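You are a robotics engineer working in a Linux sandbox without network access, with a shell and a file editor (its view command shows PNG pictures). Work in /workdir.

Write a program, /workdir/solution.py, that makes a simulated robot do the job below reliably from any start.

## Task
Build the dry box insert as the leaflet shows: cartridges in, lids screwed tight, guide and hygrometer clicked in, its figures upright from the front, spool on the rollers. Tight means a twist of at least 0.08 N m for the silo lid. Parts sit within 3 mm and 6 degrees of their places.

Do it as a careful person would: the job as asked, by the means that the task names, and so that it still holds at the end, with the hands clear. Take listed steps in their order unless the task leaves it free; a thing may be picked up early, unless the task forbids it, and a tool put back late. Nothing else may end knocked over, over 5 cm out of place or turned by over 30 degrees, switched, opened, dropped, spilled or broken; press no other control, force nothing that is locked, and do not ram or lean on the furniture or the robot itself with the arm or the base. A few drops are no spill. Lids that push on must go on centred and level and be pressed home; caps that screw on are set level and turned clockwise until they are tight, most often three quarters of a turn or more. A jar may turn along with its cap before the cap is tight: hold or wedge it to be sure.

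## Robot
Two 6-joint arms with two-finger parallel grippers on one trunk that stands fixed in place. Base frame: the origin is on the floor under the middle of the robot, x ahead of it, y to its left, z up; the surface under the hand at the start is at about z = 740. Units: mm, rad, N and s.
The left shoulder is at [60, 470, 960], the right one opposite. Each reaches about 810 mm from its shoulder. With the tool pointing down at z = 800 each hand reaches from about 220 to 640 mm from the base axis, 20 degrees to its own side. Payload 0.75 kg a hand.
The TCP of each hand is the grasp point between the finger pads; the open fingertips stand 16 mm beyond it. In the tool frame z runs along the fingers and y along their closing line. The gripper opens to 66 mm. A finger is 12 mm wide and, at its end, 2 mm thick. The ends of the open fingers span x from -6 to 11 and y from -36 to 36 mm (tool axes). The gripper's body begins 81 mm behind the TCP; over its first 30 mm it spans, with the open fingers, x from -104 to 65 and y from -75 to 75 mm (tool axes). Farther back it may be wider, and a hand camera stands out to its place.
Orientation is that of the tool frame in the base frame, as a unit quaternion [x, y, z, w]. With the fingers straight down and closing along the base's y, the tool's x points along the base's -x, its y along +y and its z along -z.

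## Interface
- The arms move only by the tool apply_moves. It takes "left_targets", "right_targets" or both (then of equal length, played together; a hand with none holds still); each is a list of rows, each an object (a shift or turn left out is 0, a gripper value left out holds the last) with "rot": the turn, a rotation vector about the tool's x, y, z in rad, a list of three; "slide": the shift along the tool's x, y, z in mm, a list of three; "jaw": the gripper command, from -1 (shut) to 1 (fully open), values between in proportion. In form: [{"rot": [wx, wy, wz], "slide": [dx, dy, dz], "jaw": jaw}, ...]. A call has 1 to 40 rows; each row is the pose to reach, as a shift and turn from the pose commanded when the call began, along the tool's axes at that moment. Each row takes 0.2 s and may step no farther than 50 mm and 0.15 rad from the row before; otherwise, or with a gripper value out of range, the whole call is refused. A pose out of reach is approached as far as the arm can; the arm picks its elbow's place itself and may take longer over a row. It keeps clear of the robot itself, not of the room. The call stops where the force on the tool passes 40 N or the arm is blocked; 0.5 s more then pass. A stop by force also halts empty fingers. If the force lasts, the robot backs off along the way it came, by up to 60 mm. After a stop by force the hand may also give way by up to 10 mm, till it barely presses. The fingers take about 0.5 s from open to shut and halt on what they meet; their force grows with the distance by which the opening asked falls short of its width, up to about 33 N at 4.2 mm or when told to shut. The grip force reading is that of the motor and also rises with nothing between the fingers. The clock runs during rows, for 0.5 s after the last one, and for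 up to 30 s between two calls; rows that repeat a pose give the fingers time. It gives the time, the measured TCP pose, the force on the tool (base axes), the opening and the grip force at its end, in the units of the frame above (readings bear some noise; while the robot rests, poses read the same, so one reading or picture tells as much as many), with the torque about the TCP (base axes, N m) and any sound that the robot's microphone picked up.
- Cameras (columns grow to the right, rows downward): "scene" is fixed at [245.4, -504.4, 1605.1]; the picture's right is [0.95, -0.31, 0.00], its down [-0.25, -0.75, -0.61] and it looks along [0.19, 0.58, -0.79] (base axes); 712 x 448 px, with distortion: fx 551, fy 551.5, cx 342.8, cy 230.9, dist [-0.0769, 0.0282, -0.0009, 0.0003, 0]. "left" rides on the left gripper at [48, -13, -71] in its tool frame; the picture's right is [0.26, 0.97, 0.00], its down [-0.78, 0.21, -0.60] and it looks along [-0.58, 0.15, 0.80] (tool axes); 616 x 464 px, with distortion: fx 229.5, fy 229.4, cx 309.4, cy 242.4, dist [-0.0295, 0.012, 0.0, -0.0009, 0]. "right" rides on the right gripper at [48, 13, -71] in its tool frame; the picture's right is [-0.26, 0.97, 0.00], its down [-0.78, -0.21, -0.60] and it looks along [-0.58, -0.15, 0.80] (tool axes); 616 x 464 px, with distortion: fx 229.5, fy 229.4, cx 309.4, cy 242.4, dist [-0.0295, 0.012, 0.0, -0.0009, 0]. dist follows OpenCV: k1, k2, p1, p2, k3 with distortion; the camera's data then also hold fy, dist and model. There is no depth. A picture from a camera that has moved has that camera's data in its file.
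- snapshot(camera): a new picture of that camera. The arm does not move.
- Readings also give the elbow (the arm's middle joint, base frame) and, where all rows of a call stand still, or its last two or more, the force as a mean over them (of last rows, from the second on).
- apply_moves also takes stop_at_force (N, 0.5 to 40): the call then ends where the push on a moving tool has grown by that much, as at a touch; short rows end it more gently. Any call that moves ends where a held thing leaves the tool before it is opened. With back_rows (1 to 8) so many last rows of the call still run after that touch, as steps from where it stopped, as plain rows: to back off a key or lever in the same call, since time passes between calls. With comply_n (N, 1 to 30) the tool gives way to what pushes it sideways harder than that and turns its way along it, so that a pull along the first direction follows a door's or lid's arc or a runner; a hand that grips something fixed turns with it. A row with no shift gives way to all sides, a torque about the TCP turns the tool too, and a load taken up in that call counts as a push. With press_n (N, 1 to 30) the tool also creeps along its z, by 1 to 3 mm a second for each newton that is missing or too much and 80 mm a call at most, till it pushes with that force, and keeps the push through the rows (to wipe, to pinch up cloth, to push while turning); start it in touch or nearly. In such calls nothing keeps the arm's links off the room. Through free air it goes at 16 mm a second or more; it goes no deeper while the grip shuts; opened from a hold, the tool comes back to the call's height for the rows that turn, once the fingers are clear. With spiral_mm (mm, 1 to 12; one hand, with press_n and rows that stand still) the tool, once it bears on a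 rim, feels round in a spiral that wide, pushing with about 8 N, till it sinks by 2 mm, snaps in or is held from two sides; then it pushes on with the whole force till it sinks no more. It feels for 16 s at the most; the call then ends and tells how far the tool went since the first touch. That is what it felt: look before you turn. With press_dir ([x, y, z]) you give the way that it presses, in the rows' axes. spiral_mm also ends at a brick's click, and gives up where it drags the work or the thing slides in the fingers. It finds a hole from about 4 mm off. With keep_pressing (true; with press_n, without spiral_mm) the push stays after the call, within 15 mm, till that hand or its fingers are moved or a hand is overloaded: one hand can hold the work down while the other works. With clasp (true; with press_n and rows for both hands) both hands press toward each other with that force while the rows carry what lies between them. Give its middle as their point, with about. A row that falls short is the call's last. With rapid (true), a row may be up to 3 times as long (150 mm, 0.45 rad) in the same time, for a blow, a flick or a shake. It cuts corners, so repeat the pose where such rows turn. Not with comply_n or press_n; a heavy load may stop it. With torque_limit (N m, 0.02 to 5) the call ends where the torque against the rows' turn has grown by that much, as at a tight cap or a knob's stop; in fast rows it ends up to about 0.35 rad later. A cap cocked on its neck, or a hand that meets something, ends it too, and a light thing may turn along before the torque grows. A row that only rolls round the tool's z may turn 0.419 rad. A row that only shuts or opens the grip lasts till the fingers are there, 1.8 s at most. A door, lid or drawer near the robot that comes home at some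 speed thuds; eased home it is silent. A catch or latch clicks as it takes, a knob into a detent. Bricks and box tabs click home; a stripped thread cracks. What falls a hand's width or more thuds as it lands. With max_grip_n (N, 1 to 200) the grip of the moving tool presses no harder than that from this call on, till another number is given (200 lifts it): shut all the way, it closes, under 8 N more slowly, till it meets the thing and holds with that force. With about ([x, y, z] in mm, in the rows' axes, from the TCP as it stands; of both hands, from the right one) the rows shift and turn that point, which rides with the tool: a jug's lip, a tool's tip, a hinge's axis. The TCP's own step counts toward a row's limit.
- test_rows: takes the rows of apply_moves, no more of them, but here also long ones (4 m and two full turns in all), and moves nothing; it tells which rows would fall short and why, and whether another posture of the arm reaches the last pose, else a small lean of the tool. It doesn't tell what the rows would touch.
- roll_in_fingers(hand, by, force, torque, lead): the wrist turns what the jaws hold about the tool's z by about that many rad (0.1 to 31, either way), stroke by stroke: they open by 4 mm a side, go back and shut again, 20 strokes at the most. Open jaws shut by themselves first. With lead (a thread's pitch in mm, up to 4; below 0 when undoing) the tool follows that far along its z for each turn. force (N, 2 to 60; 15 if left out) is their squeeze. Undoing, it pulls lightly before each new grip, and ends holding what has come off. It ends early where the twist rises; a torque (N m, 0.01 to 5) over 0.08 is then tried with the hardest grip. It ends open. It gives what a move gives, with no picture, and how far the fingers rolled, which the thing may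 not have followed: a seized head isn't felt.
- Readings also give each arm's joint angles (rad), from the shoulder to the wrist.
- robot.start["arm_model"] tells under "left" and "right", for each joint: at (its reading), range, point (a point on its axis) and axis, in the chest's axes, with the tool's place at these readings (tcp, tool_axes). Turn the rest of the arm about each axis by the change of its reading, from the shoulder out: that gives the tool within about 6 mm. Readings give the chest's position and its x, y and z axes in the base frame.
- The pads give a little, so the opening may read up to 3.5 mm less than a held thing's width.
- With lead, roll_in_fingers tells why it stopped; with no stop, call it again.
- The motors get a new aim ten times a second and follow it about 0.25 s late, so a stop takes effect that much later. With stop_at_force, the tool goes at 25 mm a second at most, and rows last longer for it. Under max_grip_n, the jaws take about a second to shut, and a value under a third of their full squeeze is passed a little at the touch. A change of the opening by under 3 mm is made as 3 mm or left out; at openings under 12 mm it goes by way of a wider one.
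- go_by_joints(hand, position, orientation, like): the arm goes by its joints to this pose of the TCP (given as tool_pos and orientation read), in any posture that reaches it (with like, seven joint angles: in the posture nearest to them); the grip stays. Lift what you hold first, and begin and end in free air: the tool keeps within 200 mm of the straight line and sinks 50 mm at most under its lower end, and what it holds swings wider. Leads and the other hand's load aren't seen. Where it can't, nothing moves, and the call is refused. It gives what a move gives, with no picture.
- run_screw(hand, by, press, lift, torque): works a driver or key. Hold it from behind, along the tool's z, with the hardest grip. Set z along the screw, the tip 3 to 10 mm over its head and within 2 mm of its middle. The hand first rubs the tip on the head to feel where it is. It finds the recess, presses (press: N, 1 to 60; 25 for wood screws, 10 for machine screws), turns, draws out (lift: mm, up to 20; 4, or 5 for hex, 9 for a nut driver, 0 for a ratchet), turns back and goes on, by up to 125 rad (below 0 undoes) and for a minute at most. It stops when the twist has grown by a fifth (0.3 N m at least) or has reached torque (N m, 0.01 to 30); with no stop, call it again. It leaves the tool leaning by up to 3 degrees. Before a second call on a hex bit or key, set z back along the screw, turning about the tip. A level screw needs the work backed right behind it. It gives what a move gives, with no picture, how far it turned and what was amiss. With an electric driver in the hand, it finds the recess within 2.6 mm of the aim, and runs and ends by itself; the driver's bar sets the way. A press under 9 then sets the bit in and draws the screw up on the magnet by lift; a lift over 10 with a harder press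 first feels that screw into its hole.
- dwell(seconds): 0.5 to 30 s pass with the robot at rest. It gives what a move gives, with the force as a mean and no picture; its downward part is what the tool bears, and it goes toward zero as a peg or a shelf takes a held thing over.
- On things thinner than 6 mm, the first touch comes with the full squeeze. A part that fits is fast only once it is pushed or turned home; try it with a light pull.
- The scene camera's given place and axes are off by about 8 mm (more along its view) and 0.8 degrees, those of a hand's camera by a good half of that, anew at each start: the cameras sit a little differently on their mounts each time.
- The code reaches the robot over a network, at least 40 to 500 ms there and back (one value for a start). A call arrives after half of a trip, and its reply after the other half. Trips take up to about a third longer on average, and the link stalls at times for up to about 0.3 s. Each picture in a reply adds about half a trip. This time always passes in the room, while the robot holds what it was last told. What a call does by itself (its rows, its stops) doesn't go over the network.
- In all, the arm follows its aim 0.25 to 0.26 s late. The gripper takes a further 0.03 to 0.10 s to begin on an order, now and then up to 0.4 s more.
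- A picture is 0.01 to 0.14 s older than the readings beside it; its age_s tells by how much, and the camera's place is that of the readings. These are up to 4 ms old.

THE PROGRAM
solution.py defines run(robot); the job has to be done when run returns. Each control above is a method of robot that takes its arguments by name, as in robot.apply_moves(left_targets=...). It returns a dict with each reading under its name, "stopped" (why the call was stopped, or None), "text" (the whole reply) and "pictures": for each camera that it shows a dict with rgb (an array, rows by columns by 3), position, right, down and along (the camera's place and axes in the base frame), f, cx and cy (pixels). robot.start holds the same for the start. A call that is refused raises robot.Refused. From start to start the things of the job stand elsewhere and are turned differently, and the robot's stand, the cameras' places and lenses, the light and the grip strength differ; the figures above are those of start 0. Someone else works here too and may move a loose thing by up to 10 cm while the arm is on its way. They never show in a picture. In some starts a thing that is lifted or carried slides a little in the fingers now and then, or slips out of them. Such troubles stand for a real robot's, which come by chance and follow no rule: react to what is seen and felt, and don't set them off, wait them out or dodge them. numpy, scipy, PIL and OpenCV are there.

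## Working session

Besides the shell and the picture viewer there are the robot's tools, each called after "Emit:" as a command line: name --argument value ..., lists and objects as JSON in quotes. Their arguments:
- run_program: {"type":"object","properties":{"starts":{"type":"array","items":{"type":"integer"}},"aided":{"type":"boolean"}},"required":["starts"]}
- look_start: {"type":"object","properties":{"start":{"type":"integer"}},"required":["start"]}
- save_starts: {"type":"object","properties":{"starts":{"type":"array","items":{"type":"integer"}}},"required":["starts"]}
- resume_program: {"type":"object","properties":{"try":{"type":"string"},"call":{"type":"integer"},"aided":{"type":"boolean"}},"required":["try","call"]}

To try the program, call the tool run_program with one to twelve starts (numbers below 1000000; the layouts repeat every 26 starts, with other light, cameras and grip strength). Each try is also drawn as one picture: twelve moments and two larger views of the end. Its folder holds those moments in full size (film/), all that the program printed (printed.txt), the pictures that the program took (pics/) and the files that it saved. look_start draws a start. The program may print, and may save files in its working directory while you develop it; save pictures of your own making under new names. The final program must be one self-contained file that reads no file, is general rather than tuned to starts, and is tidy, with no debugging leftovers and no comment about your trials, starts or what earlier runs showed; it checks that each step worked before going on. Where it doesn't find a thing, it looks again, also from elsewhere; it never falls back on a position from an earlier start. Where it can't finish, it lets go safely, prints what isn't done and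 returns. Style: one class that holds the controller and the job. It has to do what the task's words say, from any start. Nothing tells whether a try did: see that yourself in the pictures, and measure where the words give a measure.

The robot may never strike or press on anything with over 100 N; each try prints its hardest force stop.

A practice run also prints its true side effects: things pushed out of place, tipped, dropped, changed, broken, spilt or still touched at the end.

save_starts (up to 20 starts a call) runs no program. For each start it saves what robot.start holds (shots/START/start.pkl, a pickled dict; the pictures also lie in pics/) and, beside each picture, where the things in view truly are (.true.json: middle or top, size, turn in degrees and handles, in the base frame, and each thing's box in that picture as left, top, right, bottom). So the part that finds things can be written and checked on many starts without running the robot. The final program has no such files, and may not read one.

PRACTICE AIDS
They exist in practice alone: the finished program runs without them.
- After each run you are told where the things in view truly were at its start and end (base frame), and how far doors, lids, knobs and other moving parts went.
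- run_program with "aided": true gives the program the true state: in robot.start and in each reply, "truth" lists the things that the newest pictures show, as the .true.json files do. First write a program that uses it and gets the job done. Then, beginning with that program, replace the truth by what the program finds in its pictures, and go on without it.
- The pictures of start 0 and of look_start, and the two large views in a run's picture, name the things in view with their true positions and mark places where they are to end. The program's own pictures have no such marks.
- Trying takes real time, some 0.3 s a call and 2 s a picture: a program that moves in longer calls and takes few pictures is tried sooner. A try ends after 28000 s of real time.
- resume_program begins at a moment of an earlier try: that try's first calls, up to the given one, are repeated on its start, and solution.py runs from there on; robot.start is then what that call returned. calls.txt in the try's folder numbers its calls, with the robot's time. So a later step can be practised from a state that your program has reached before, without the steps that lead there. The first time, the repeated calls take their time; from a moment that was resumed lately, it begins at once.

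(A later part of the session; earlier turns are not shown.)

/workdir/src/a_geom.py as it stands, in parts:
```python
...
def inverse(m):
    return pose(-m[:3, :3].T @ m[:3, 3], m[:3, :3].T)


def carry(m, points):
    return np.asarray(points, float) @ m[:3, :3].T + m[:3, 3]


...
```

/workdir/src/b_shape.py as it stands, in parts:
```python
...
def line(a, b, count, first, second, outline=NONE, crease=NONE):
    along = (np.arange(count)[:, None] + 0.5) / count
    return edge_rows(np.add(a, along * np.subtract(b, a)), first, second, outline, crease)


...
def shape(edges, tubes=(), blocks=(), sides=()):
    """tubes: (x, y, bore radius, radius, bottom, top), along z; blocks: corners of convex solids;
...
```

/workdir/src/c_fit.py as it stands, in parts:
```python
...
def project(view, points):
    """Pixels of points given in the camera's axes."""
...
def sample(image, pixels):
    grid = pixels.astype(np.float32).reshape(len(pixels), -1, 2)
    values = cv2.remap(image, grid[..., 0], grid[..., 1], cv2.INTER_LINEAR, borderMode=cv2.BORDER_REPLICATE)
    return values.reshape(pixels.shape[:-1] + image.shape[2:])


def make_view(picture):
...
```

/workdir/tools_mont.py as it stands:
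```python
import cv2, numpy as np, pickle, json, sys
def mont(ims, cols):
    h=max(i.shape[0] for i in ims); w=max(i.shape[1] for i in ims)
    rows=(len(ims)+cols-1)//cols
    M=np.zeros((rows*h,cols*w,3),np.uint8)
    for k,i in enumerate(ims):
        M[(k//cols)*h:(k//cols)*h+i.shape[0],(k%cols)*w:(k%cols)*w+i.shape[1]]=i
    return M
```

```bash
cd /workdir; cat src/d_parts.py m_parts.py dev.py kin.py xlib.py an_err2.py
```

```text
# ---------------------------------------------------------------- the parts, in mm
# The chassis has its origin on the table between the silos, the guide's socket toward -x and its
# front toward -y. Round parts have their axis along z.

SILO_X, SILO_TOP, PLATE_TOP = 99.0, 44.0, 4.0
RING_Y, RING_TOP = -68.0, 12.0
SOCKET_X, SOCKET_TOP = -146.0, 17.0
POCKET_X, POCKET_TOP = 40.0, 27.1


def chassis_shape():
    edges, tubes = [], []
    blocks = [block((-157, 120), (-42, 42), (0, PLATE_TOP)), block((-28, 28), (-94, 0), (0, PLATE_TOP))]
    straights = [((-149, 41.9), (112, 41.9), EY, 70), ((-149, -41.9), (-58, -41.9), -EY, 26),
                 ((58, -41.9), (112, -41.9), -EY, 16), ((-160, -31), (-160, 31), -EX, 20),
                 ((123, -31), (123, 31), EX, 20), ((-28, -48), (-28, -87), -EX, 12),
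                 ((28, -48), (28, -87), EX, 12), ((-19, -96), (19, -96), -EY, 12)]
    corners = [(112.2, 31.1, 10.8, 0), (-149.2, 31.1, 10.8, 90), (-149.2, -31.1, 10.8, 180),
               (112.2, -31.1, 10.8, 270), (-19.3, -87.3, 8.7, 180), (19.3, -87.3, 8.7, 270)]
    for z, up, outline, crease in ((4.3, 1, BLUISH, LIGHT), (0, -1, -LIGHT, NONE)):
        edges += [line((*a, z), (*b, z), n, EZ * up, out, outline, crease) for a, b, out, n in straights]
        edges += [arc((x, y, z), r, 5, up, 1, outline, crease, (a, a + 90)) for x, y, r, a in corners]
    for side in (-1, 1):
        rim = (side * SILO_X, 0, 43.8)
        edges += [arc(rim, 15.35, 48, 1, -1, LIGHT, LIGHT), arc(rim, 18.5, 48, 1, 1, PALE, LIGHT)]
        tubes.append((side * SILO_X, 0, 15.35, 19.5, 0, 43.8))
        for end in (-1, 1):
            walls = [((-16, 16), (38.9, 41), (12, 1)), ((-16, -13.7), (29.2, 38.9), (1, 3)),
                     ((13.7, 16), (29.2, 38.9), (1, 3))]
            for xs, ys, counts in walls:
                xs, ys = np.add(xs, side * POCKET_X), sorted(np.multiply(ys, end))
                edges.append(oblong(*xs, *ys, POCKET_TOP, counts, 1, LIGHT, LIGHT))
                blocks.append(block(xs, ys, (0, POCKET_TOP)))
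        blocks += [block((SOCKET_X + side * 6.3, SOCKET_X + side * 9.4), (-13.4, 13.4), (0, 15.4)),
                   block((SOCKET_X - 9.4, SOCKET_X + 9.4), (side * 10.3, side * 13.4), (0, 15.4))]
    edges += [arc((0, RING_Y, RING_TOP), 22.24, 60, 1, -1, LIGHT, LIGHT),
              arc((0, RING_Y, RING_TOP), 24.44, 60, 1, 1, LIGHT, LIGHT),
              oblong(SOCKET_X - 9.4, SOCKET_X + 9.4, -13.4, 13.4, SOCKET_TOP, (7, 10), 1, LIGHT, LIGHT),
              oblong(SOCKET_X - 6.3, SOCKET_X + 6.3, -10.3, 10.3, 15.4, (6, 9), -1, LIGHT, LIGHT)]
    tubes.append((0, RING_Y, 22.2, 24.4, 0, RING_TOP))
    return shape(edges, tubes, blocks)


def fingers_shape(opening):
    """Both fingers, in the tool's axes."""
    edges, blocks = [], []
    for side in (-1, 1):
        corners = np.array([(-0.94, -0.58, 16), (8.44, -0.48, 16), (8.44, 1.63, 16), (-21, 4.89, -40),
                            (15.95, 16.37, -20), (19, 3, -20), (-27, 7, -60), (-20, 45, -60),
                            (30, 7, -50), (27, 45, -45), (21, 22, -22)])
        p = (corners + (0, opening / 2, 0)) * (1, side, 1)
        for a, b, count, faces in ((p[0], p[3], 40, (-side * EY, -EX)), (p[0], p[1], 8, (-side * EY, EZ)),
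                                   (p[2], 0.2 * p[2] + 0.8 * p[4], 32, (EX, side * EY + EZ))):
            along = unit(b - a)
            edges.append(line(a, b, count, *[unit(n - along * (along @ n)) for n in faces], -LIGHT, -LIGHT))
        blocks.append(p)
    return shape(edges), shape([np.zeros((0, 15))], blocks=blocks)

from dev import *
import kin
O=lambda D:type('o',(),D)
def cart(D):
    g=O(D)
    return shape([arc((0,0,g.h),g.rc,48,1,1,PALE,NONE),arc((0,0,g.hc),g.rc2,48,-1,1,-ORANGE),arc((0,0,g.hb),g.rb,48,-1,1,ORANGE)],
        [(0,0,0,g.rb-.5,g.hb,g.hc),(0,0,0,g.rc,g.hc,g.h)],sides=[(0,0,g.r,g.hb+1,g.hc-1,20,ORANGE)])
def lid(D):
    g=O(D)
    return shape([arc((0,0,g.h),g.rt,72,1,1,BLUE,LIGHT*.5),arc((0,0,0),g.rb,72,-1,1,BLUE)],[(0,0,0,g.rt,0,g.h)],sides=[(0,0,g.r,1,g.h-2,12,BLUE)])
def hyg(D):
    g=O(D)
    return shape([arc((0,0,g.h),g.rt,60,1,1,-LIGHT),arc((0,0,0),g.rb,60,-1,1,-LIGHT),oblong(-g.w,g.w,g.y0,g.y1,g.hd,(20,12),1,LIGHT,LIGHT)],[(0,0,0,20.2,0,19.6)],sides=[(0,0,g.r,1,g.h-1,10,-LIGHT)])
def roller(D):
    g=O(D); E=[];S=[(0,0,g.r,-g.f0+1,g.f0-1,24,PALE)];T=[(0,0,0,g.r,-g.f0,g.f0)]
    for s in(-1,1):
        E+=[arc((0,0,s*g.f1),g.rf,48,s,1,PALE,-LIGHT*0),arc((0,0,s*g.f0),g.rf,48,-s,1,PALE)]
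        E+=[arc((0,0,s*g.e),g.ri,24,s,1,-LIGHT,-LIGHT),arc((0,0,s*g.e),g.rb,36,s,1,LIGHT,NONE)]
        T+=[(0,0,0,g.rf,*sorted((s*g.f0,s*g.f1))),(0,0,0,11,*sorted((s*g.f1,s*(g.e-.2))))]; S.append((0,0,g.rf,*sorted((s*g.f0,s*g.f1)),2,PALE))
    return shape(E,T,sides=S)
def spool(D):
    g=O(D);E=[];T=[(0,0,g.rh,g.rp-1,-g.w,g.w)]
    for s in(-1,1):
        E+=[arc((0,0,s*g.w),g.r,120,s,1,-LIGHT),arc((0,0,s*g.wi),g.r,120,-s,1,-LIGHT),arc((0,0,s*g.wl),g.r1,72,s,1,LIGHT,LIGHT),arc((0,0,s*g.wl),g.r0,60,s,-1,LIGHT,LIGHT),arc((0,0,s*(g.wi-.5)),g.rp,90,s,1,PURPLE,PURPLE)]
        T.append((0,0,g.rh,g.r,*sorted((s*g.w,s*g.wi))))
    return shape(E,T,sides=[(0,0,g.rp,-g.wi,g.wi,12,PURPLE)])
def guide(D):
    g=O(D);E=[]; zc=g.h-g.w
    for s in(-1,1):
        face=pose((s*g.t,0,zc),np.array([[0,0,s],[s,0,0],[0,1,0]],float))
        E.append(turned(arc((0,0,0),g.w,16,1,1,GREEN,NONE,(0,180)),face))
        E.append(turned(arc((0,g.zn-zc,g.tn-g.t),g.rn,18,1,1,ORANGE*.5,ORANGE*.5),face))
        for u in(-1,1): E.append(line((s*g.t,u*g.w,22),(s*g.t,u*g.w,zc),24,s*EX,u*EY,GREEN))
    an=np.radians(np.arange(0,181,20)); pts=[]
    for a in an:
        p=np.array([0,g.w*np.cos(a),zc+g.w*np.sin(a)]); n=[np.array([0,np.cos(a+d),np.sin(a+d)]) for d in(-.175,.175)]
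        E.append(line(p-EX*g.t,p+EX*g.t,6,*n,GREEN)); pts+=[p-EX*g.t,p+EX*g.t]
    return shape(E,blocks=[np.vstack([pts,block((-g.t,g.t),(-g.w,g.w),(0,))])])
from an_err2 import basis
L=pickle.load(open('runs/005_start13/log.pkl','rb')); out=pickle.load(open('err.pkl','rb')); rec,am,mount=out[13,'left']; A=kin.Arm(am,np.array([0,0,960.]))
B=np.vstack([basis(A,q,'qt')[0] for q,_,_ in rec]); sd=basis(A,rec[0][0],'qt')[1]; E=np.concatenate([np.r_[t[:3,3]-m[:3,3],rot_vector(t[:3,:3]@m[:3,:3].T)] for q,m,t in rec]); w=np.tile([2,2,2,400,400,400],len(rec))
x=np.linalg.solve((B*w[:,None]).T@(B*w[:,None])+np.diag(1/sd**2),(B*w[:,None]).T@(E*w))
mr=mount_of(L[31]['pic'],L[31]['read'],'right')[0]; V={}
for i,l in enumerate(L[:35]):
    v=hand_view(l,mount if l['cam']=='left' else mr); V[i]=v
    if l['cam']=='left':
        e=basis(A,np.array(l['read']['left_joint angles'])[kin.J],'qt')[0]@x; v['cam']=pose(v['tool'][:3,3]+e[:3],rot(e[3:])@v['tool'][:3,:3])@mount
TR=L[1]['snap']['truth'] if 0 else json.load(open('shots/13/pics/000_scene.true.json'))['things']
def tr(n): return [t for t in TR if n in t['name']]
lying=lambda t,a:pose(t['centre'],rot(EZ*np.radians(t['yaw']))@a)
jobs={'cart':(cart,dict(h=54,rc=15,hc=49,rc2=15,hb=3,rb=14,r=14.5),[true_pose(t) for t in tr('cartridge')],[1,7,8,9,10,13,14,30,31,32],['h']),
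'lid':(lid,dict(h=27,rt=22.5,rb=23,r=23.2),[true_pose(t) for t in tr('lid')],[6,7,8,9,10,30,31,32,33,34],[]),
'hyg':(hyg,dict(h=19.7,rt=20.3,rb=20.3,r=20.5,w=16,y0=-9,y1=9,hd=20),[true_pose(t) for t in tr('hygro')],[0,5,6,7,8,10,31,32,33,34],['r']),
'roller':(roller,dict(r=12,f0=24,f1=27,rf=15,e=36,ri=8,rb=11),[lying(t,rot(EY*np.pi/2)) for t in tr('roller')[:2]],[1,3,14,15,19,20,21,22,23,24,25,26,28,29],[]),
'spool':(spool,dict(r=70,w=22,wi=19.5,wl=22.3,r1=46,r0=32,rp=60,rh=26),[lying(t,rot(EX*np.pi/2)) for t in tr('sample')],[2,19,22,23,25,26,27,28,29],['rh']),
'guide':(guide,dict(h=82,w=10,t=6,zn=71,tn=8,rn=4.6),[true_pose(t,744) for t in tr('guide')],[3,19,20,21,22,23,24,25,26,29],['h'])}
ims=[]
for name in sys.argv[1:]:
    make,D,Ws,ids,fixed=jobs[name]; obs=[]; form=make(D)
    for i in ids:
        for W in Ws:
            v=V[i]; C0=inverse(v['cam'])@W
            if C0[2,3]<20 or len(shown_edges(v,form,C0)[0])<50 or C0[2,3]>330: continue
            left=i<30; db=[1.5,1.5,1.5,.01,.01,.015] if left else [8,8,8,.05,.05,.05]
            if name=='roller': db=[1.5,1.5,1.5,.03,.03,.015]
            C,sc=slide_shape(v,form,C0,6 if left else 30); f=fit_shape(v,form,C,db,prior=C0)
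            if f['share']>.35: obs.append(dict(view=v,place=f['place'],prior=C0,doubt=db,i=i))
    print(name); D=refine_dims(make,D,obs,[k for k in D if k not in fixed],8,(4,4,3,3,2),verbose=False); form=make(D)
    print(' ; '.join('%d %.2f %s'%(o['i'],fit_shape(o['view'],form,o['place'],o['doubt'],reaches=(2,))['share'],np.round(gap(o['prior'],o['place'])[:3],1)) for o in obs))
    obs.sort(key=lambda o:o['place'][2,3])
    for o in obs[:4:2]:
        c=carry(o['place'],form['edges'][:,:3].mean(0)); px=project(o['view'],c); r=int((85 if name=='spool' else 42)*230/c[2])
        ims.append(cv2.resize(draw(o['view'],[(form,o['place'])],3,(*px,r)),(400,400),interpolation=cv2.INTER_AREA))
cv2.imwrite('v/a.png',mont(ims,4))
import pickle, json, sys, os, time, glob
import numpy as np, cv2
from tools_mont import mont
np.set_printoptions(precision=2,suppress=True,linewidth=200)
for _f in ('a_geom','b_shape','c_fit','d_parts'): exec(open(f'/workdir/src/{_f}.py').read())
def draw(view,items,s=2,crop=None,flip=True):
    im=cv2.resize(np.clip(view['image'][...,::-1],0,255).astype(np.uint8),None,fx=s,fy=s,interpolation=cv2.INTER_CUBIC)
    for it in items:
        form,place=it[:2]; cover=it[2] if len(it)>2 else ()
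        _,P,A,H,W=shown_edges(view,form,place,cover)
        if len(P)==0: continue
        px,n=edge_normals(view,place,P,A,H); off,hh=seek_edges(view,px,n,W,2)
        for p,o,h in zip(px,off,hh):
            cv2.circle(im,(int((p[0]+.5)*s),int((p[1]+.5)*s)),1,(0,255,0) if abs(o)<1 and h>2 else (0,0,255),-1)
    if crop is not None:
        x,y,r=[int(v) for v in crop]; im=cv2.copyMakeBorder(im,r*s,r*s,r*s,r*s,0)[max(0,y*s):max(0,y*s)+2*r*s,max(0,x*s):max(0,x*s)+2*r*s]
    return cv2.rotate(im,cv2.ROTATE_180) if flip else im
def refine_dims(make,D,obs,keys,iters=4,reaches=(4,3,2,2),prior=3.0,verbose=True):
    """obs: list of dict(view,place,doubt,cover). joint refinement of dims and poses"""
    D=dict(D); D0=dict(D)
    for it in range(iters):
        cache={}
        H=np.eye(len(keys))/prior**2; g=np.array([D0[k]-D[k] for k in keys])/prior**2; sh=[]
        reach=reaches[min(it,len(reaches)-1)]
        for o in obs:
            a=o.get('arg',())
            if a not in cache: cache[a]=(make(D,*a),[make({**D,k:D[k]+0.05},*a) for k in keys])
            form,forms=cache[a]
            v=o['view']; f=fit_shape(v,form,o['place'],o['doubt'],o.get('cover',()),(reach+1,reach,2),prior=o.get('prior')); o['place']=C=f['place']; sh.append(f['share'])
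            idx,P,A,Hh,W=shown_edges(v,form,C,o.get('cover',()))
            if len(idx)<8: continue
            px,n=edge_normals(v,C,P,A,Hh); off,hh=seek_edges(v,px,n,W,reach)
            w=np.clip((hh-1)/5,0,1)/(1+(off/(0.5*reach))**2)**2
            eye=inverse(C)[:3,3]
            Jd=np.array([((project(v,carry(C,edges_from(fm,eye)[idx,:3]))-px)*n).sum(1)/0.05 for fm in forms]).T
            Jp=pixel_rates(v,C,P,n); App=Jp.T@(Jp*w[:,None])+np.diag(1/np.asarray(o['doubt'],float)**2); Adp=Jd.T@(Jp*w[:,None])
            gp=Jp.T@(w*off)+(gap(C,o['prior'])/np.asarray(o['doubt'],float)**2 if 'prior' in o else 0)
            o['back']=(np.linalg.solve(App,gp),np.linalg.solve(App,Adp.T))
            H+=Jd.T@(Jd*w[:,None])-Adp@np.linalg.solve(App,Adp.T); g+=Jd.T@(w*off)-Adp@np.linalg.solve(App,gp)
        d=np.linalg.solve(H,g)
        for k,x in zip(keys,d): D[k]+=x
        for o in obs:
            if 'back' in o: b=o.pop('back'); o['place']=o['place']@nudge(b[0]-b[1]@d)
        if verbose: print(it,'share %.2f'%np.mean(sh),'maxstep %.2f'%np.abs(d).max())
    sd=np.sqrt(np.diag(np.linalg.inv(H)))
    print(' '.join(f'{k}={D[k]:.2f}({s:.2f})' for k,s in zip(keys,sd)))
    return D

def toolT(r,h): return pose(r[h+'_tool_pos'],Rotation.from_quat(r[h+'_orientation']).as_matrix())
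DEG=np.array([1,1,1,57.3,57.3,57.3])
def mount_of(pic,r,h):
    v=make_view(pic); C=inverse(v['given'])@toolT(r,h); form=fingers_shape(r[h+'_opening'])[0]
    C1,sc=slide_shape(v,form,C,36); f=fit_shape(v,form,C1,[4,4,4,.008,.008,.008],reaches=(24,20,16,12,8,6,4,3,2,2),prior=C)
    return inverse(f['place']),f['share']
def hand_view(l,mount):
    v=make_view(l['pic']); h=l['cam']; v['cover']=[(fingers_shape(l['read'][h+'_opening'])[1],inverse(mount),1.5)]
    v['tool']=toolT(l['read'],h); v['cam']=v['tool']@mount; return v
def true_pose(t,z=None):
    return flat(*t['centre'][:2],740 if z is None else z,np.radians(t['yaw']))
import numpy as np
from scipy.spatial.transform import Rotation as Rot
def rv(v): return Rot.from_rotvec(np.asarray(v,float)).as_matrix()
def logR(R): return Rot.from_matrix(R).as_rotvec()
J=[0,1,3,4,5,6]
class Arm:
    def __init__(s,m,chest):
        s.at=np.array(m['at'])[J]; s.pt=np.array(m['point'])[J]+chest; s.ax=np.array(m['axis'])[J]; s.ax/=np.linalg.norm(s.ax,axis=1)[:,None]
        s.tcp=np.array(m['tcp'])+chest; U,_,V=np.linalg.svd(np.array(m['tool_axes']).T); s.R0=U@V; s.rng=np.array(m['range'])[J]
    def fk(s,q,full=False):
        R=np.eye(3); t=np.zeros(3); P=[];A=[]
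        for i in range(6):
            P.append(R@s.pt[i]+t); A.append(R@s.ax[i])
            r=rv(s.ax[i]*(q[i]-s.at[i])); t=t+R@(s.pt[i]-r@s.pt[i]); R=R@r
        p=R@s.tcp+t; Rt=R@s.R0
        if full:
            P=np.array(P);A=np.array(A)
            return p,Rt,np.vstack([np.cross(A,p-P).T,A.T]),P,A
        return p,Rt
    def ik(s,p,R,q):
        q=np.array(q,float)
        for _ in range(50):
            a,B,Jc,_,_=s.fk(q,True); e=np.r_[p-a,logR(R@B.T)*200]; Jc=Jc*np.r_[1,1,1,200,200,200][:,None]
            if np.abs(e).max()<1e-3: break
            q+=np.linalg.solve(Jc.T@Jc+np.eye(6)*1,Jc.T@e)
        return q
import numpy as np, cv2, pickle, time, json
from scipy.spatial.transform import Rotation as Rot
def unit(v): v=np.asarray(v,float); return v/np.linalg.norm(v)
def rv(v): return Rot.from_rotvec(np.asarray(v,float)).as_matrix()
def logR(R): return Rot.from_matrix(R).as_rotvec()
DOWN=np.diag([-1.,1.,-1.])
def Rz(a): return rv([0,0,a])
def tool(yaw,pitch=0.):
    # yaw: direction that the camera looks to; pitch: fingers tipped toward that direction
    return Rz(np.radians(yaw))@rv([0,-np.radians(pitch),0])@DOWN
class X:
    def __init__(s,robot):
        s.r=robot; s.last=robot.start; s.cmd={h:s.pose(h) for h in('left','right')}; s.log=[]; s.n=0; s.moves=[]
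    def pose(s,h):
        return np.array(s.last[h+'_tool_pos'],float),Rot.from_quat(s.last[h+'_orientation']).as_matrix()
    def call(s,name,verbose=False,**k):
        t=time.time(); r=getattr(s.r,name)(**k)
        if 'left_tool_pos' in r: s.last=r
        if verbose: print(name,{a:b for a,b in k.items() if 'targets' not in a},'%.1fs'%(time.time()-t),list(r.get('pictures',{})),'\n',r['text'])
        return r
    def rows(s,h,p,R,step=35,rstep=0.12,jaw=None,hold=0):
        p0,R0=s.cmd[h]; d=R0.T@(np.asarray(p,float)-p0); w=logR(R0.T@R)
        n=int(max(1,np.ceil(np.linalg.norm(d)/step),np.ceil(np.linalg.norm(w)/rstep)))
        rows=[{'slide':list(map(float,d*k/n)),'rot':list(map(float,w*k/n))} for k in range(1,n+1)]
        rows+= [dict(rows[-1]) for _ in range(hold)]
        if jaw is not None:
            for r in rows: r['jaw']=jaw
        return rows
    def go(s,h,p,R,verbose=False,step=35,rstep=0.12,jaw=None,hold=0,**k):
        r=s.call('apply_moves',verbose,**{h+'_targets':s.rows(h,p,R,step,rstep,jaw,hold)},**k)
        s.cmd[h]=(np.array(p,float),R)
        pm,Rm=s.pose(h); s.moves.append(dict(h=h,p=np.array(p,float),R=R,k=k,read={a:b for a,b in r.items() if a not in('pictures','text','truth')}))
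        print('go',h,np.round(p,1),'err',np.round(pm-p,1),np.round(np.degrees(logR(Rm@R.T)),1),'F',r[h+'_ft_force'],'stop',r['stopped'],'t',r['clock'],list(r['pictures']))
        return r
    def snap(s,c,tag=''):
        r=s.r.snapshot(camera=c)
        s.log.append({'tag':tag,'cam':c,'pic':r['pictures'][c],'read':{k:v for k,v in s.last.items() if k not in('pictures',)},'snap':{k:v for k,v in r.items() if k!='pictures'}})
        return r
    def save(s,name='log.pkl'): pickle.dump(s.log,open(name,'wb')); pickle.dump(s.moves,open('moves.pkl','wb'))

def truth(r,name): return [t for t in r['truth'] if t['name']==name]
def chassis_frame(r):
    t=truth(r,'insert chassis')[0]; R=Rz(np.radians(t['yaw'])); return np.array([*t['centre'][:2],740.])+R@[18.5,27,0],R
from dev import *
import kin
out=pickle.load(open('err.pkl','rb'))
def basis(A,q,which):
    p,R,Jc,P,Ax=A.fk(q,True); cols=[];sd=[]
    if 'q' in which: cols+=list(Jc.T); sd+=[.05]*6
    if 'g' in which:
        # gravity moment of unit masses at elbow, wrist, tool centre
        for j,pts in((1,[(P[2],.6),(P[4],.6),(p-R[:,2]*110,.9)]),(2,[(P[4],.6),(p-R[:,2]*110,.9)]),(3,[(p-R[:,2]*110,.9)]),(4,[(p-R[:,2]*110,.9)])):
            tau=sum(m*9.81*np.cross((x-P[j])/1000,-EZ)@Ax[j] for x,m in pts); cols.append(Jc[:,j]*tau); sd.append(.01)
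    if 'w' in which:
        for k in range(3): cols.append(np.r_[np.eye(3)[k],0,0,0]); sd.append(3)
        cols.append(np.r_[np.cross(EZ,p-[400,0,0]),EZ]); sd.append(.006)
    if 't' in which:
        for k in range(3): cols.append(np.r_[R[:,k],0,0,0]); sd.append(1)
        for k in range(2): cols.append(np.r_[0,0,0,R[:,k]]); sd.append(.005)
    if 'b' in which:
        for k in range(2): cols.append(np.r_[np.cross(np.eye(3)[k],p-P[1]),np.eye(3)[k]]); sd.append(.02)
    if 'r' in which:
        for k in range(3): cols.append(np.r_[0,0,0,np.eye(3)[k]]); sd.append(.03)
    if 'a' in which:
        for k in range(6): cols.append(np.r_[0,0,0,Ax[k]]); sd.append(.03)
    return np.array(cols).T,np.array(sd)
for key,(rec,am,mount) in (out.items() if __name__=="__main__" else ()):
    A=kin.Arm(am,np.array([0,0,960.])); print(key,len(rec))
    for which in('q','qw','qwt','qgwt','qgwtb','qgwta'):
        B=[];E=[]
        for q,tool,true in rec:
            b,sd=basis(A,q,which); B.append(b); E.append(np.r_[true[:3,3]-tool[:3,3],rot_vector(true[:3,:3]@tool[:3,:3].T)])
        w=np.tile([2,2,2,400,400,400],len(rec)); B=np.vstack(B);E=np.concatenate(E)
        x=np.linalg.solve((B*w[:,None]).T@(B*w[:,None])+np.diag(1/sd**2),(B*w[:,None]).T@(E*w))
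        r=(E-B@x).reshape(-1,6)*DEG; print('  ',which.ljust(6),np.sqrt((r**2).mean(0)),np.round(np.where(sd<.5,x*1000,x),0) if which in('qw','qgwt') else '')
```

View /workdir/start0/pics/000_scene.png

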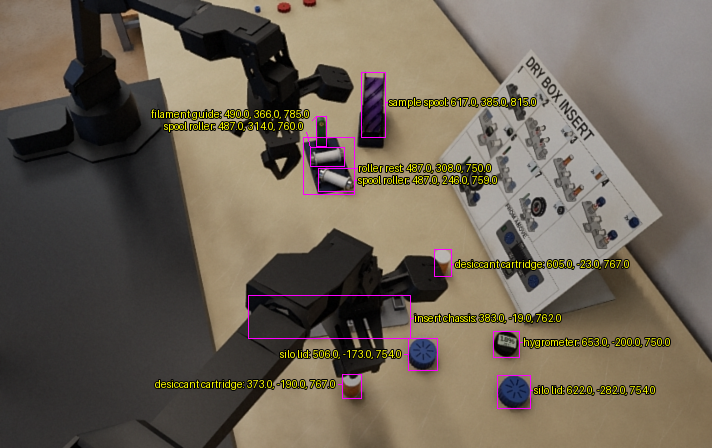

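```bash
cd /workdir; python3 -c "
import json,pickle
t=json.load(open('shots/0/pics/000_scene.true.json'))
for x in t['things']: print(x)
print([k for k in t])
s=pickle.load(open('shots/0/start.pkl','rb'))
print(s.keys())
print(s['arm_model'])
print(s['text'][:3000])
"; cat solution.py; ls runs runs/006_start7
```

```text
{'name': 'insert chassis', 'centre': [383.0, -19.0, 762.0], 'size': [283.0, 138.0, 45.0], 'yaw': 171.0, 'tilt': 0, 'foot_top_z': [740.0, 785.0], 'box': [248, 295, 410, 338]}
{'name': 'spool roller', 'centre': [487.0, 314.0, 760.0], 'size': [72.0, 30.0, 30.0], 'yaw': -3.0, 'tilt': 4, 'foot_top_z': [744.0, 777.0], 'box': [310, 147, 344, 166]}
{'name': 'spool roller', 'centre': [487.0, 246.0, 759.0], 'size': [72.0, 30.0, 30.0], 'yaw': 135.0, 'tilt': 0, 'foot_top_z': [744.0, 774.0], 'box': [318, 168, 354, 191]}
{'name': 'desiccant cartridge', 'centre': [605.0, -23.0, 767.0], 'size': [30.0, 30.0, 54.0], 'yaw': 155.0, 'tilt': 0, 'foot_top_z': [740.0, 794.0], 'box': [434, 249, 451, 276]}
{'name': 'desiccant cartridge', 'centre': [373.0, -190.0, 767.0], 'size': [30.0, 30.0, 54.0], 'yaw': -77.0, 'tilt': 0, 'foot_top_z': [740.0, 794.0], 'box': [342, 374, 361, 398]}
{'name': 'sample spool', 'centre': [617.0, 385.0, 815.0], 'size': [140.0, 140.0, 44.0], 'yaw': -112.0, 'tilt': 90, 'foot_top_z': [745.0, 885.0], 'box': [361, 72, 385, 137]}
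{'name': 'silo lid', 'centre': [506.0, -173.0, 754.0], 'size': [47.0, 47.0, 28.0], 'yaw': -112.0, 'tilt': 0, 'foot_top_z': [740.0, 767.0], 'box': [408, 338, 437, 370]}
{'name': 'silo lid', 'centre': [622.0, -282.0, 754.0], 'size': [47.0, 47.0, 28.0], 'yaw': -86.0, 'tilt': 0, 'foot_top_z': [740.0, 767.0], 'box': [497, 375, 530, 408]}
{'name': 'hygrometer', 'centre': [653.0, -200.0, 750.0], 'size': [41.0, 41.0, 20.0], 'yaw': -33.0, 'tilt': 0, 'foot_top_z': [740.0, 760.0], 'box': [493, 331, 519, 357]}
{'name': 'filament guide', 'centre': [490.0, 366.0, 785.0], 'size': [16.0, 20.0, 82.0], 'yaw': -93.0, 'tilt': 0, 'foot_top_z': [744.0, 826.0], 'box': [316, 116, 326, 146]}
{'name': 'roller rest', 'centre': [487.0, 308.0, 750.0], 'size': [160.0, 80.0, 21.0], 'yaw': -93.0, 'tilt': 0, 'foot_top_z': [740.0, 761.0], 'box': [303, 137, 354, 194]}
['time_s', 'things']
dict_keys(['stopped', 'text', 'clock', 'left_tool_pos', 'left_orientation', 'left_ft_force', 'left_wrist_torque', 'left_opening', 'left_gripper_force', 'left_joint angles', 'left_elbow', 'right_tool_pos', 'right_orientation', 'right_ft_force', 'right_wrist_torque', 'right_opening', 'right_gripper_force', 'right_joint angles', 'right_elbow', 'chest position', 'chest axes', 'pictures', 'arm_model'])
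{'left': {'at': [0.93654, 0.43022, 0.00017, 1.07285, 0.00122, 1.65614, 0.93183], 'range': [[-3.05433, 3.05433], [-1.81514, 1.22173], [0.0, 0.0], [0.03491, 3.10669], [-3.05433, 3.05433], [-1.8326, 2.19911], [-3.05433, 3.05433]], 'point': [[60.0, 470.0, -48.1], [60.0, 470.0, 0.0], [60.0, 470.0, 0.0], [166.2, 325.6, 247.8], [284.5, 164.9, 261.3], [343.6, 84.5, 268.1], [342.4, 85.9, 163.4]], 'axis': [[0.0, 0.0, -1.0], [0.8055, 0.5926, 0.0], [0.0, 0.0, 0.0], [0.8055, 0.5926, 0.0], [-0.5912, 0.8037, -0.0676], [0.8056, 0.5925, -0.0012], [0.0114, -0.0135, 0.9998]], 'slides': [False, False, False, False, False, False, False], 'tcp': [341.4, 87.2, 68.4], 'tool_axes': [[-0.9999, 0.004, 0.0107], [0.0041, 0.9999, 0.0135], [-0.0106, 0.0135, -0.9999]]}, 'right': {'at': [0.70389, 0.12898, 0.0, 1.67552, -0.0007, 1.35193, 0.70058], 'range': [[-3.05433, 3.05433], [-1.81514, 1.22173], [0.0, 0.0], [0.03491, 3.10669], [-3.05433, 3.05433], [-1.8326, 2.19911], [-3.05433, 3.05433]], 'point': [[60.0, -470.0, -48.0], [60.0, -470.0, 0.0], [60.0, -470.0, 0.0], [134.4, -406.8, 289.8], [282.7, -280.9, 243.5], [356.9, -217.9, 220.4], [355.8, -219.0, 115.6]], 'axis': [[0.0, 0.0, 1.0], [-0.6472, 0.7623, 0.0], [0.0, 0.0, 0.0], [-0.6472, 0.7623, 0.0], [0.7416, 0.6296, -0.2317], [-0.6474, 0.7622, -0.0007], [-0.0109, -0.0102, -0.9999]], 'slides': [False, False, False, False, False, False, False], 'tcp': [354.8, -220.0, 20.6], 'tool_axes': [[-0.9999, -0.0026, 0.0102], [-0.0027, 0.9999, -0.0102], [-0.0101, -0.0102, -0.9999]]}}
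clock: 0.0
left_tool_pos: [341.3, 87.1, 1028.3]
left_orientation: [0.002, 1.0, 0.007, -0.005]
left_ft_force: [-0.4, 0.8, 0.1]
left_wrist_torque: [0.0, 0.03, 0.02]
left_opening: 66.0
left_gripper_force: 0.1
left_joint angles: [0.937, 0.431, 0.0, 1.073, 0.002, 1.656, 0.932]
left_elbow: [166.0, 325.9, 1207.9]
right_tool_pos: [354.6, -220.0, 980.3]
right_orientation: [-0.001, 1.0, -0.005, -0.005]
right_ft_force: [0.3, -0.1, -0.5]
right_wrist_torque: [0.04, -0.01, -0.02]
right_opening: 66.0
right_gripper_force: 0.0
right_joint angles: [0.703, 0.129, 0.0, 1.676, 0.0, 1.353, 0.7]
right_elbow: [134.1, -407.0, 1250.0]
chest position: [0.0, 0.1, 959.9]
chest axes: [[1.0, -0.0002, 0.0], [0.0002, 1.0, 0.0], [0.0, 0.0, 1.0]]
import numpy as np, cv2, pickle, time, json
from scipy.spatial.transform import Rotation as Rot
def unit(v): v=np.asarray(v,float); return v/np.linalg.norm(v)
def rv(v): return Rot.from_rotvec(np.asarray(v,float)).as_matrix()
def logR(R): return Rot.from_matrix(R).as_rotvec()
DOWN=np.diag([-1.,1.,-1.])
def Rz(a): return rv([0,0,a])
def tool(yaw,pitch=0.):
    # yaw: direction that the camera looks to; pitch: fingers tipped toward that direction
    return Rz(np.radians(yaw))@rv([0,-np.radians(pitch),0])@DOWN
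class X:
    def __init__(s,robot):
        s.r=robot; s.last=robot.start; s.cmd={h:s.pose(h) for h in('left','right')}; s.log=[]; s.n=0; s.moves=[]
    def pose(s,h):
        return np.array(s.last[h+'_tool_pos'],float),Rot.from_quat(s.last[h+'_orientation']).as_matrix()
    def call(s,name,verbose=False,**k):
        t=time.time(); r=getattr(s.r,name)(**k)
        if 'left_tool_pos' in r: s.last=r
        if verbose: print(name,{a:b for a,b in k.items() if 'targets' not in a},'%.1fs'%(time.time()-t),list(r.get('pictures',{})),'\n',r['text'])
        return r
    def rows(s,h,p,R,step=35,rstep=0.12,jaw=None,hold=0):
        p0,R0=s.cmd[h]; d=R0.T@(np.asarray(p,float)-p0); w=logR(R0.T@R)
        n=int(max(1,np.ceil(np.linalg.norm(d)/step),np.ceil(np.linalg.norm(w)/rstep)))
        rows=[{'slide':list(map(float,d*k/n)),'rot':list(map(float,w*k/n))} for k in range(1,n+1)]
        rows+= [dict(rows[-1]) for _ in range(hold)]
        if jaw is not None:
            for r in rows: r['jaw']=jaw
        return rows
    def go(s,h,p,R,verbose=False,step=35,rstep=0.12,jaw=None,hold=0,**k):
        r=s.call('apply_moves',verbose,**{h+'_targets':s.rows(h,p,R,step,rstep,jaw,hold)},**k)
        s.cmd[h]=(np.array(p,float),R)
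        pm,Rm=s.pose(h); s.moves.append(dict(h=h,p=np.array(p,float),R=R,k=k,read={a:b for a,b in r.items() if a not in('pictures','text','truth')}))
        print('go',h,np.round(p,1),'err',np.round(pm-p,1),np.round(np.degrees(logR(Rm@R.T)),1),'F',r[h+'_ft_force'],'stop',r['stopped'],'t',r['clock'],list(r['pictures']))
        return r
    def snap(s,c,tag=''):
        r=s.r.snapshot(camera=c)
        s.log.append({'tag':tag,'cam':c,'pic':r['pictures'][c],'read':{k:v for k,v in s.last.items() if k not in('pictures',)},'snap':{k:v for k,v in r.items() if k!='pictures'}})
        return r
    def save(s,name='log.pkl'): pickle.dump(s.log,open(name,'wb')); pickle.dump(s.moves,open('moves.pkl','wb'))

def truth(r,name): return [t for t in r['truth'] if t['name']==name]
def chassis_frame(r):
    t=truth(r,'insert chassis')[0]; R=Rz(np.radians(t['yaw'])); return np.array([*t['centre'][:2],740.])+R@[18.5,27,0],R
def run(robot):
    x=X(robot); rng=np.random.default_rng(1)
    c,Rc=chassis_frame(robot.start)
    x.go('right',[330,-480,950],tool(-30,-20)); x.go('left',[330,520,950],tool(30,-20))
    for h in('left','right'):
        for jaw in(0.4,-0.2,-0.7,-1,1):
            x.go(h,*x.cmd[h],jaw=jaw,hold=3); x.snap(h,'fing')
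    for h,sg in(('left',1),('right',-1)):
        x.go(h,[330,sg*300,950],tool(0))
        sh=np.array([60,sg*470,0])
        for k in range(12):
            while 1:
                yaw=rng.uniform(-90,90)-sg*45; pit=rng.choice([0,0,15,30]); R=tool(yaw,pit)
                tgt=c+Rc@[rng.uniform(-100,100),rng.uniform(-30,10),0]
                d=unit(R@[-0.2,0,1]); p=tgt-d*rng.uniform(110,200)
                w=p-R[:,2]*200
                if np.linalg.norm(w-sh-[0,0,960])<585 and p[2]>835 and p[0]>220: break
            x.go(h,p,R,hold=2); x.snap(h,'ch')
        x.go(h,[400,sg*150,900],tool(-sg*30))
        p=np.array([400,sg*150,900.])
        for ax in range(3):
            for st in [2]*6+[-2]*12+[2]*6:
                p[ax]+=st*(1.5 if ax==2 else 1); x.go(h,p,tool(-sg*30))
        x.go(h,[330,sg*450,950],tool(0))
    x.snap('scene')
    # drag the chassis
    s=c+Rc@[99,0,0]; s2=c+Rc@[-99,0,0]
    if np.linalg.norm(s2[:2]-[60,470])<np.linalg.norm(s[:2]-[60,470]): s=s2
    R=tool(-50)
    x.go('left',s+[0,0,120],R); x.snap('left','pre'); x.go('left',s+[0,0,36],R,step=15); x.snap('left','pre')
    x.go('left',s+[0,0,36],R,jaw=-1,hold=3,verbose=True); x.snap('left','held')
    x.go('left',s+[0,70,38],Rz(0.6)@R,step=10,rstep=.05,verbose=True); x.snap('left','held')
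    x.go('left',*x.cmd['left'],jaw=1,hold=3); x.go('left',s+[0,70,150],Rz(0.6)@R); x.snap('scene')
    x.save()
runs:
002_start1
004_start13
005_start13
006_start7
006_start9

runs/006_start7:
calls.txt
film
film.png
log.pkl
moves.pkl
pics
printed.txt
solution.py
```

```bash
cd /workdir; cat > an_top.py <<'EOF'
from dev import *
ims=[]
for n in map(int,sys.argv[1:]):
    s=pickle.load(open(f'shots/{n}/start.pkl','rb')); v=make_view(s['pictures']['scene'])
    k=2.5; xs=np.arange(1000,0,-k); ys=np.arange(600,-600,-k); Y,X=np.meshgrid(ys,xs)
    P=np.stack([X,Y,X*0+740],-1); im=sample(v['image'],project(v,carry(inverse(v['given']),P)))[...,::-1].astype(np.uint8).copy()
    for x in(100,200,300): cv2.line(im,(0,int((1000-x)/k)),(480,int((1000-x)/k)),(0,0,255),1)
    cv2.putText(im,str(n),(5,20),0,.7,(0,255,255),2); ims.append(im)
cv2.imwrite('v/a.png',mont(ims,3))
EOF
python3 an_top.py 0 3 7 12 18 22
```

```text
(no output)
```

View /workdir/v/a.png

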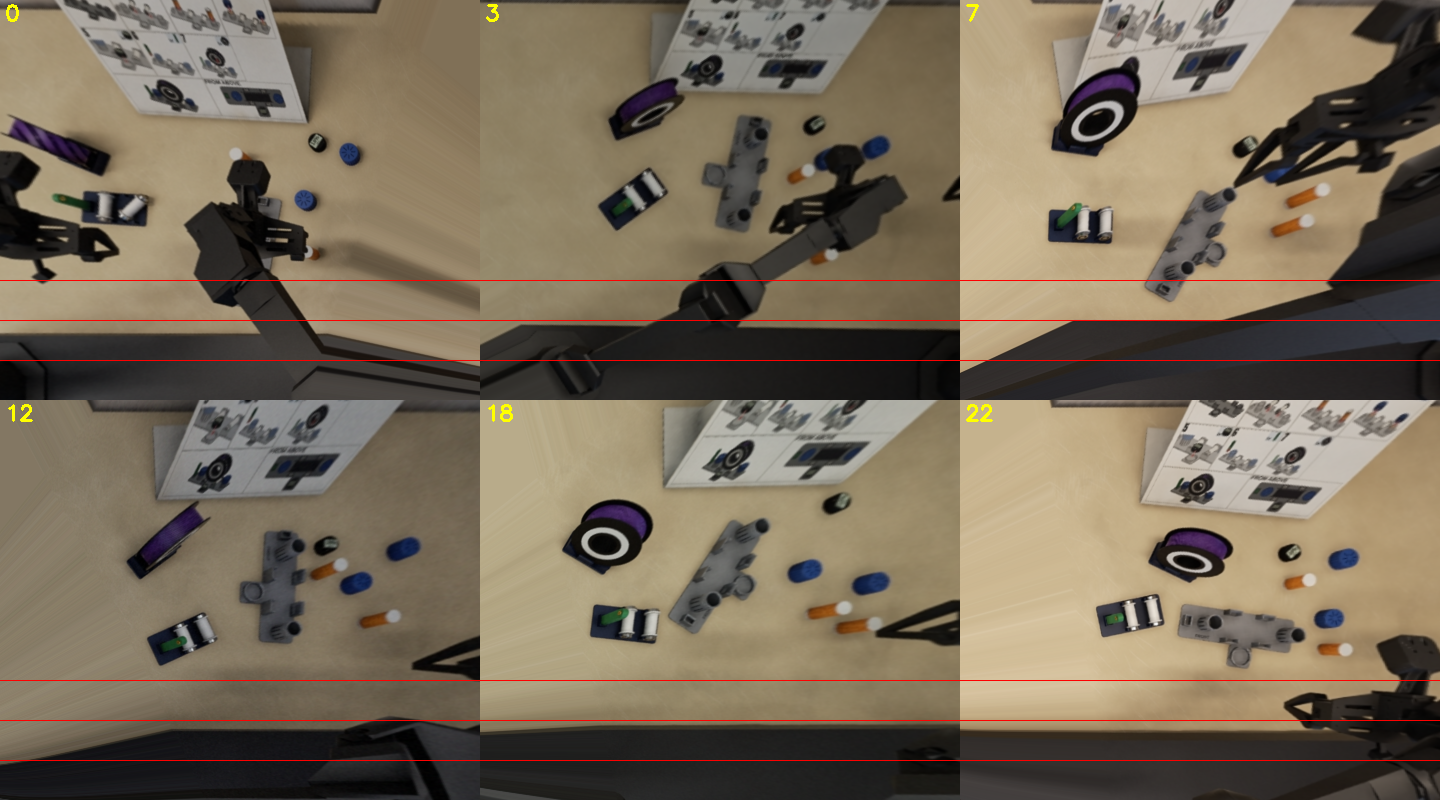

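```bash
cd /workdir; cat > an_edge.py <<'EOF'
from dev import *
rows=[]
for n in range(26):
    s=pickle.load(open(f'shots/{n}/start.pkl','rb'))
    for c in('scene','left','right'):
        v=make_view(s['pictures'][c]); xs=np.arange(280,80,-1.); ys=np.arange(300,-300,-10.); Y,X=np.meshgrid(ys,xs)
        Pc=carry(inverse(v['given']),np.stack([X,Y,X*0+740],-1)); px=project(v,Pc); im=sample(v['image'],px)
        ok=((px>2)&(px<np.array(v['image'].shape[1::-1])-2)).all(-1)&(Pc[...,2]>10)
        wood=(im[...,0]-im[...,2]>25)&ok
        e=[(xs[np.argmin(wood[:,j])]) for j in range(len(ys)) if wood[:40,j].all() and ok[np.argmin(wood[:,j]),j] and not wood[:,j].all()]
        if len(e)>10: print(n,c,np.round(v['given'][:3,3]),len(e),np.percentile(e,[10,25,50]),s['chest position'])
EOF
python3 an_edge.py
```

```text
0 scene [ 245. -504. 1605.] 29 [164. 165. 165.] [0.0, 0.1, 959.9]
1 scene [ 294.  621. 1547.] 50 [162.  162.  162.5] [-0.1, 0.1, 960.0]
1 left [ 237.   32. 1132.] 34 [171.   173.25 178.  ] [-0.1, 0.1, 960.0]
2 scene [ 235.  615. 1336.] 49 [148. 148. 150.] [-0.0, 0.1, 960.1]
3 scene [ -13.  894. 2195.] 38 [181.   181.25 186.  ] [-0.2, -0.0, 960.0]
4 scene [ 163.  598. 1572.] 46 [196.   196.25 203.  ] [-0.1, -0.1, 960.0]
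4 left [ 220.  100. 1138.] 26 [161. 161. 162.] [-0.1, -0.1, 960.0]
5 scene [-152. 1232. 1765.] 37 [199. 199. 200.] [0.1, 0.1, 959.9]
6 scene [ 305.  695. 1420.] 60 [184. 184. 185.] [-0.0, 0.0, 959.9]
7 scene [  93.  725. 1383.] 43 [198. 198. 199.] [-0.2, 0.1, 960.0]
8 scene [  50.  698. 1380.] 39 [192.8 194.  195. ] [-0.2, -0.1, 959.9]
8 left [ 227.   76. 1149.] 31 [150. 153. 158.] [-0.2, -0.1, 959.9]
9 scene [ 315. -482. 1585.] 36 [176. 177. 179.] [-0.0, -0.1, 960.1]
10 scene [ 280.  532. 1588.] 39 [167.  167.5 168. ] [0.1, -0.0, 960.0]
10 left [ 237.   32. 1112.] 22 [132.2  135.25 140.5 ] [0.1, -0.0, 960.0]
11 scene [  -7.  947. 1534.] 44 [206. 206. 206.] [0.0, -0.2, 959.8]
11 left [ 232.   52. 1130.] 31 [167.  168.5 170. ] [0.0, -0.2, 959.8]
12 scene [ 237.  620. 1421.] 42 [179.  179.  179.5] [0.1, 0.1, 960.0]
12 left [ 240.    8. 1136.] 27 [159. 161. 163.] [0.1, 0.1, 960.0]
13 scene [ 252.  361. 1710.] 54 [181. 182. 182.] [-0.1, -0.1, 959.9]
14 scene [ 375.  692. 1463.] 60 [167.9 168.  169. ] [-0.1, 0.0, 960.0]
14 left [ 225.   81. 1146.] 32 [170.1 171.  171.5] [-0.1, 0.0, 960.0]
15 scene [ 211.  283. 1718.] 41 [178. 179. 179.] [0.0, 0.0, 959.9]
16 scene [ 341.  581. 1414.] 52 [176.1 177.  177. ] [-0.0, 0.1, 959.8]
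16 left [ 237.   36. 1122.] 27 [159.6 162.  168. ] [-0.0, 0.1, 959.8]
17 scene [ 469.  644. 1458.] 60 [174. 175. 175.] [0.1, -0.1, 960.1]
17 left [ 236.   32. 1136.] 24 [152.   152.75 154.  ] [0.1, -0.1, 960.1]
18 scene [ 274.  743. 1417.] 59 [186. 186. 186.] [0.0, -0.0, 960.1]
19 scene [  -8.  536. 1867.] 35 [195. 196. 196.] [0.1, -0.1, 960.0]
20 scene [ 362.  781. 1334.] 60 [162. 163. 163.] [-0.1, 0.2, 959.9]
21 scene [  75.  719. 1805.] 36 [189. 189. 191.] [-0.0, 0.0, 960.1]
22 scene [ 384.  523. 1533.] 47 [165. 166. 167.] [0.1, -0.0, 960.1]
22 left [ 240.   -8. 1086.] 32 [157. 160. 166.] [0.1, -0.0, 960.1]
23 scene [ 105.  708. 1401.] 56 [195. 195. 196.] [-0.1, 0.1, 960.0]
24 scene [ 330.  818. 1418.] 58 [149.7 152.  153. ] [-0.1, -0.2, 959.9]
24 left [ 230.   69. 1122.] 30 [176.   176.25 178.  ] [-0.1, -0.2, 959.9]
24 right [ 223.  -88. 1137.] 41 [196. 197. 199.] [-0.1, -0.2, 959.9]
25 scene [ 262.  801. 1351.] 57 [174. 175. 177.] [-0.1, 0.1, 960.1]
25 left [ 234.   50. 1136.] 29 [161. 162. 163.] [-0.1, 0.1, 960.1]
25 right [ 264. -152. 1125.] 11 [178.  178.5 179. ] [-0.1, 0.1, 960.1]
```

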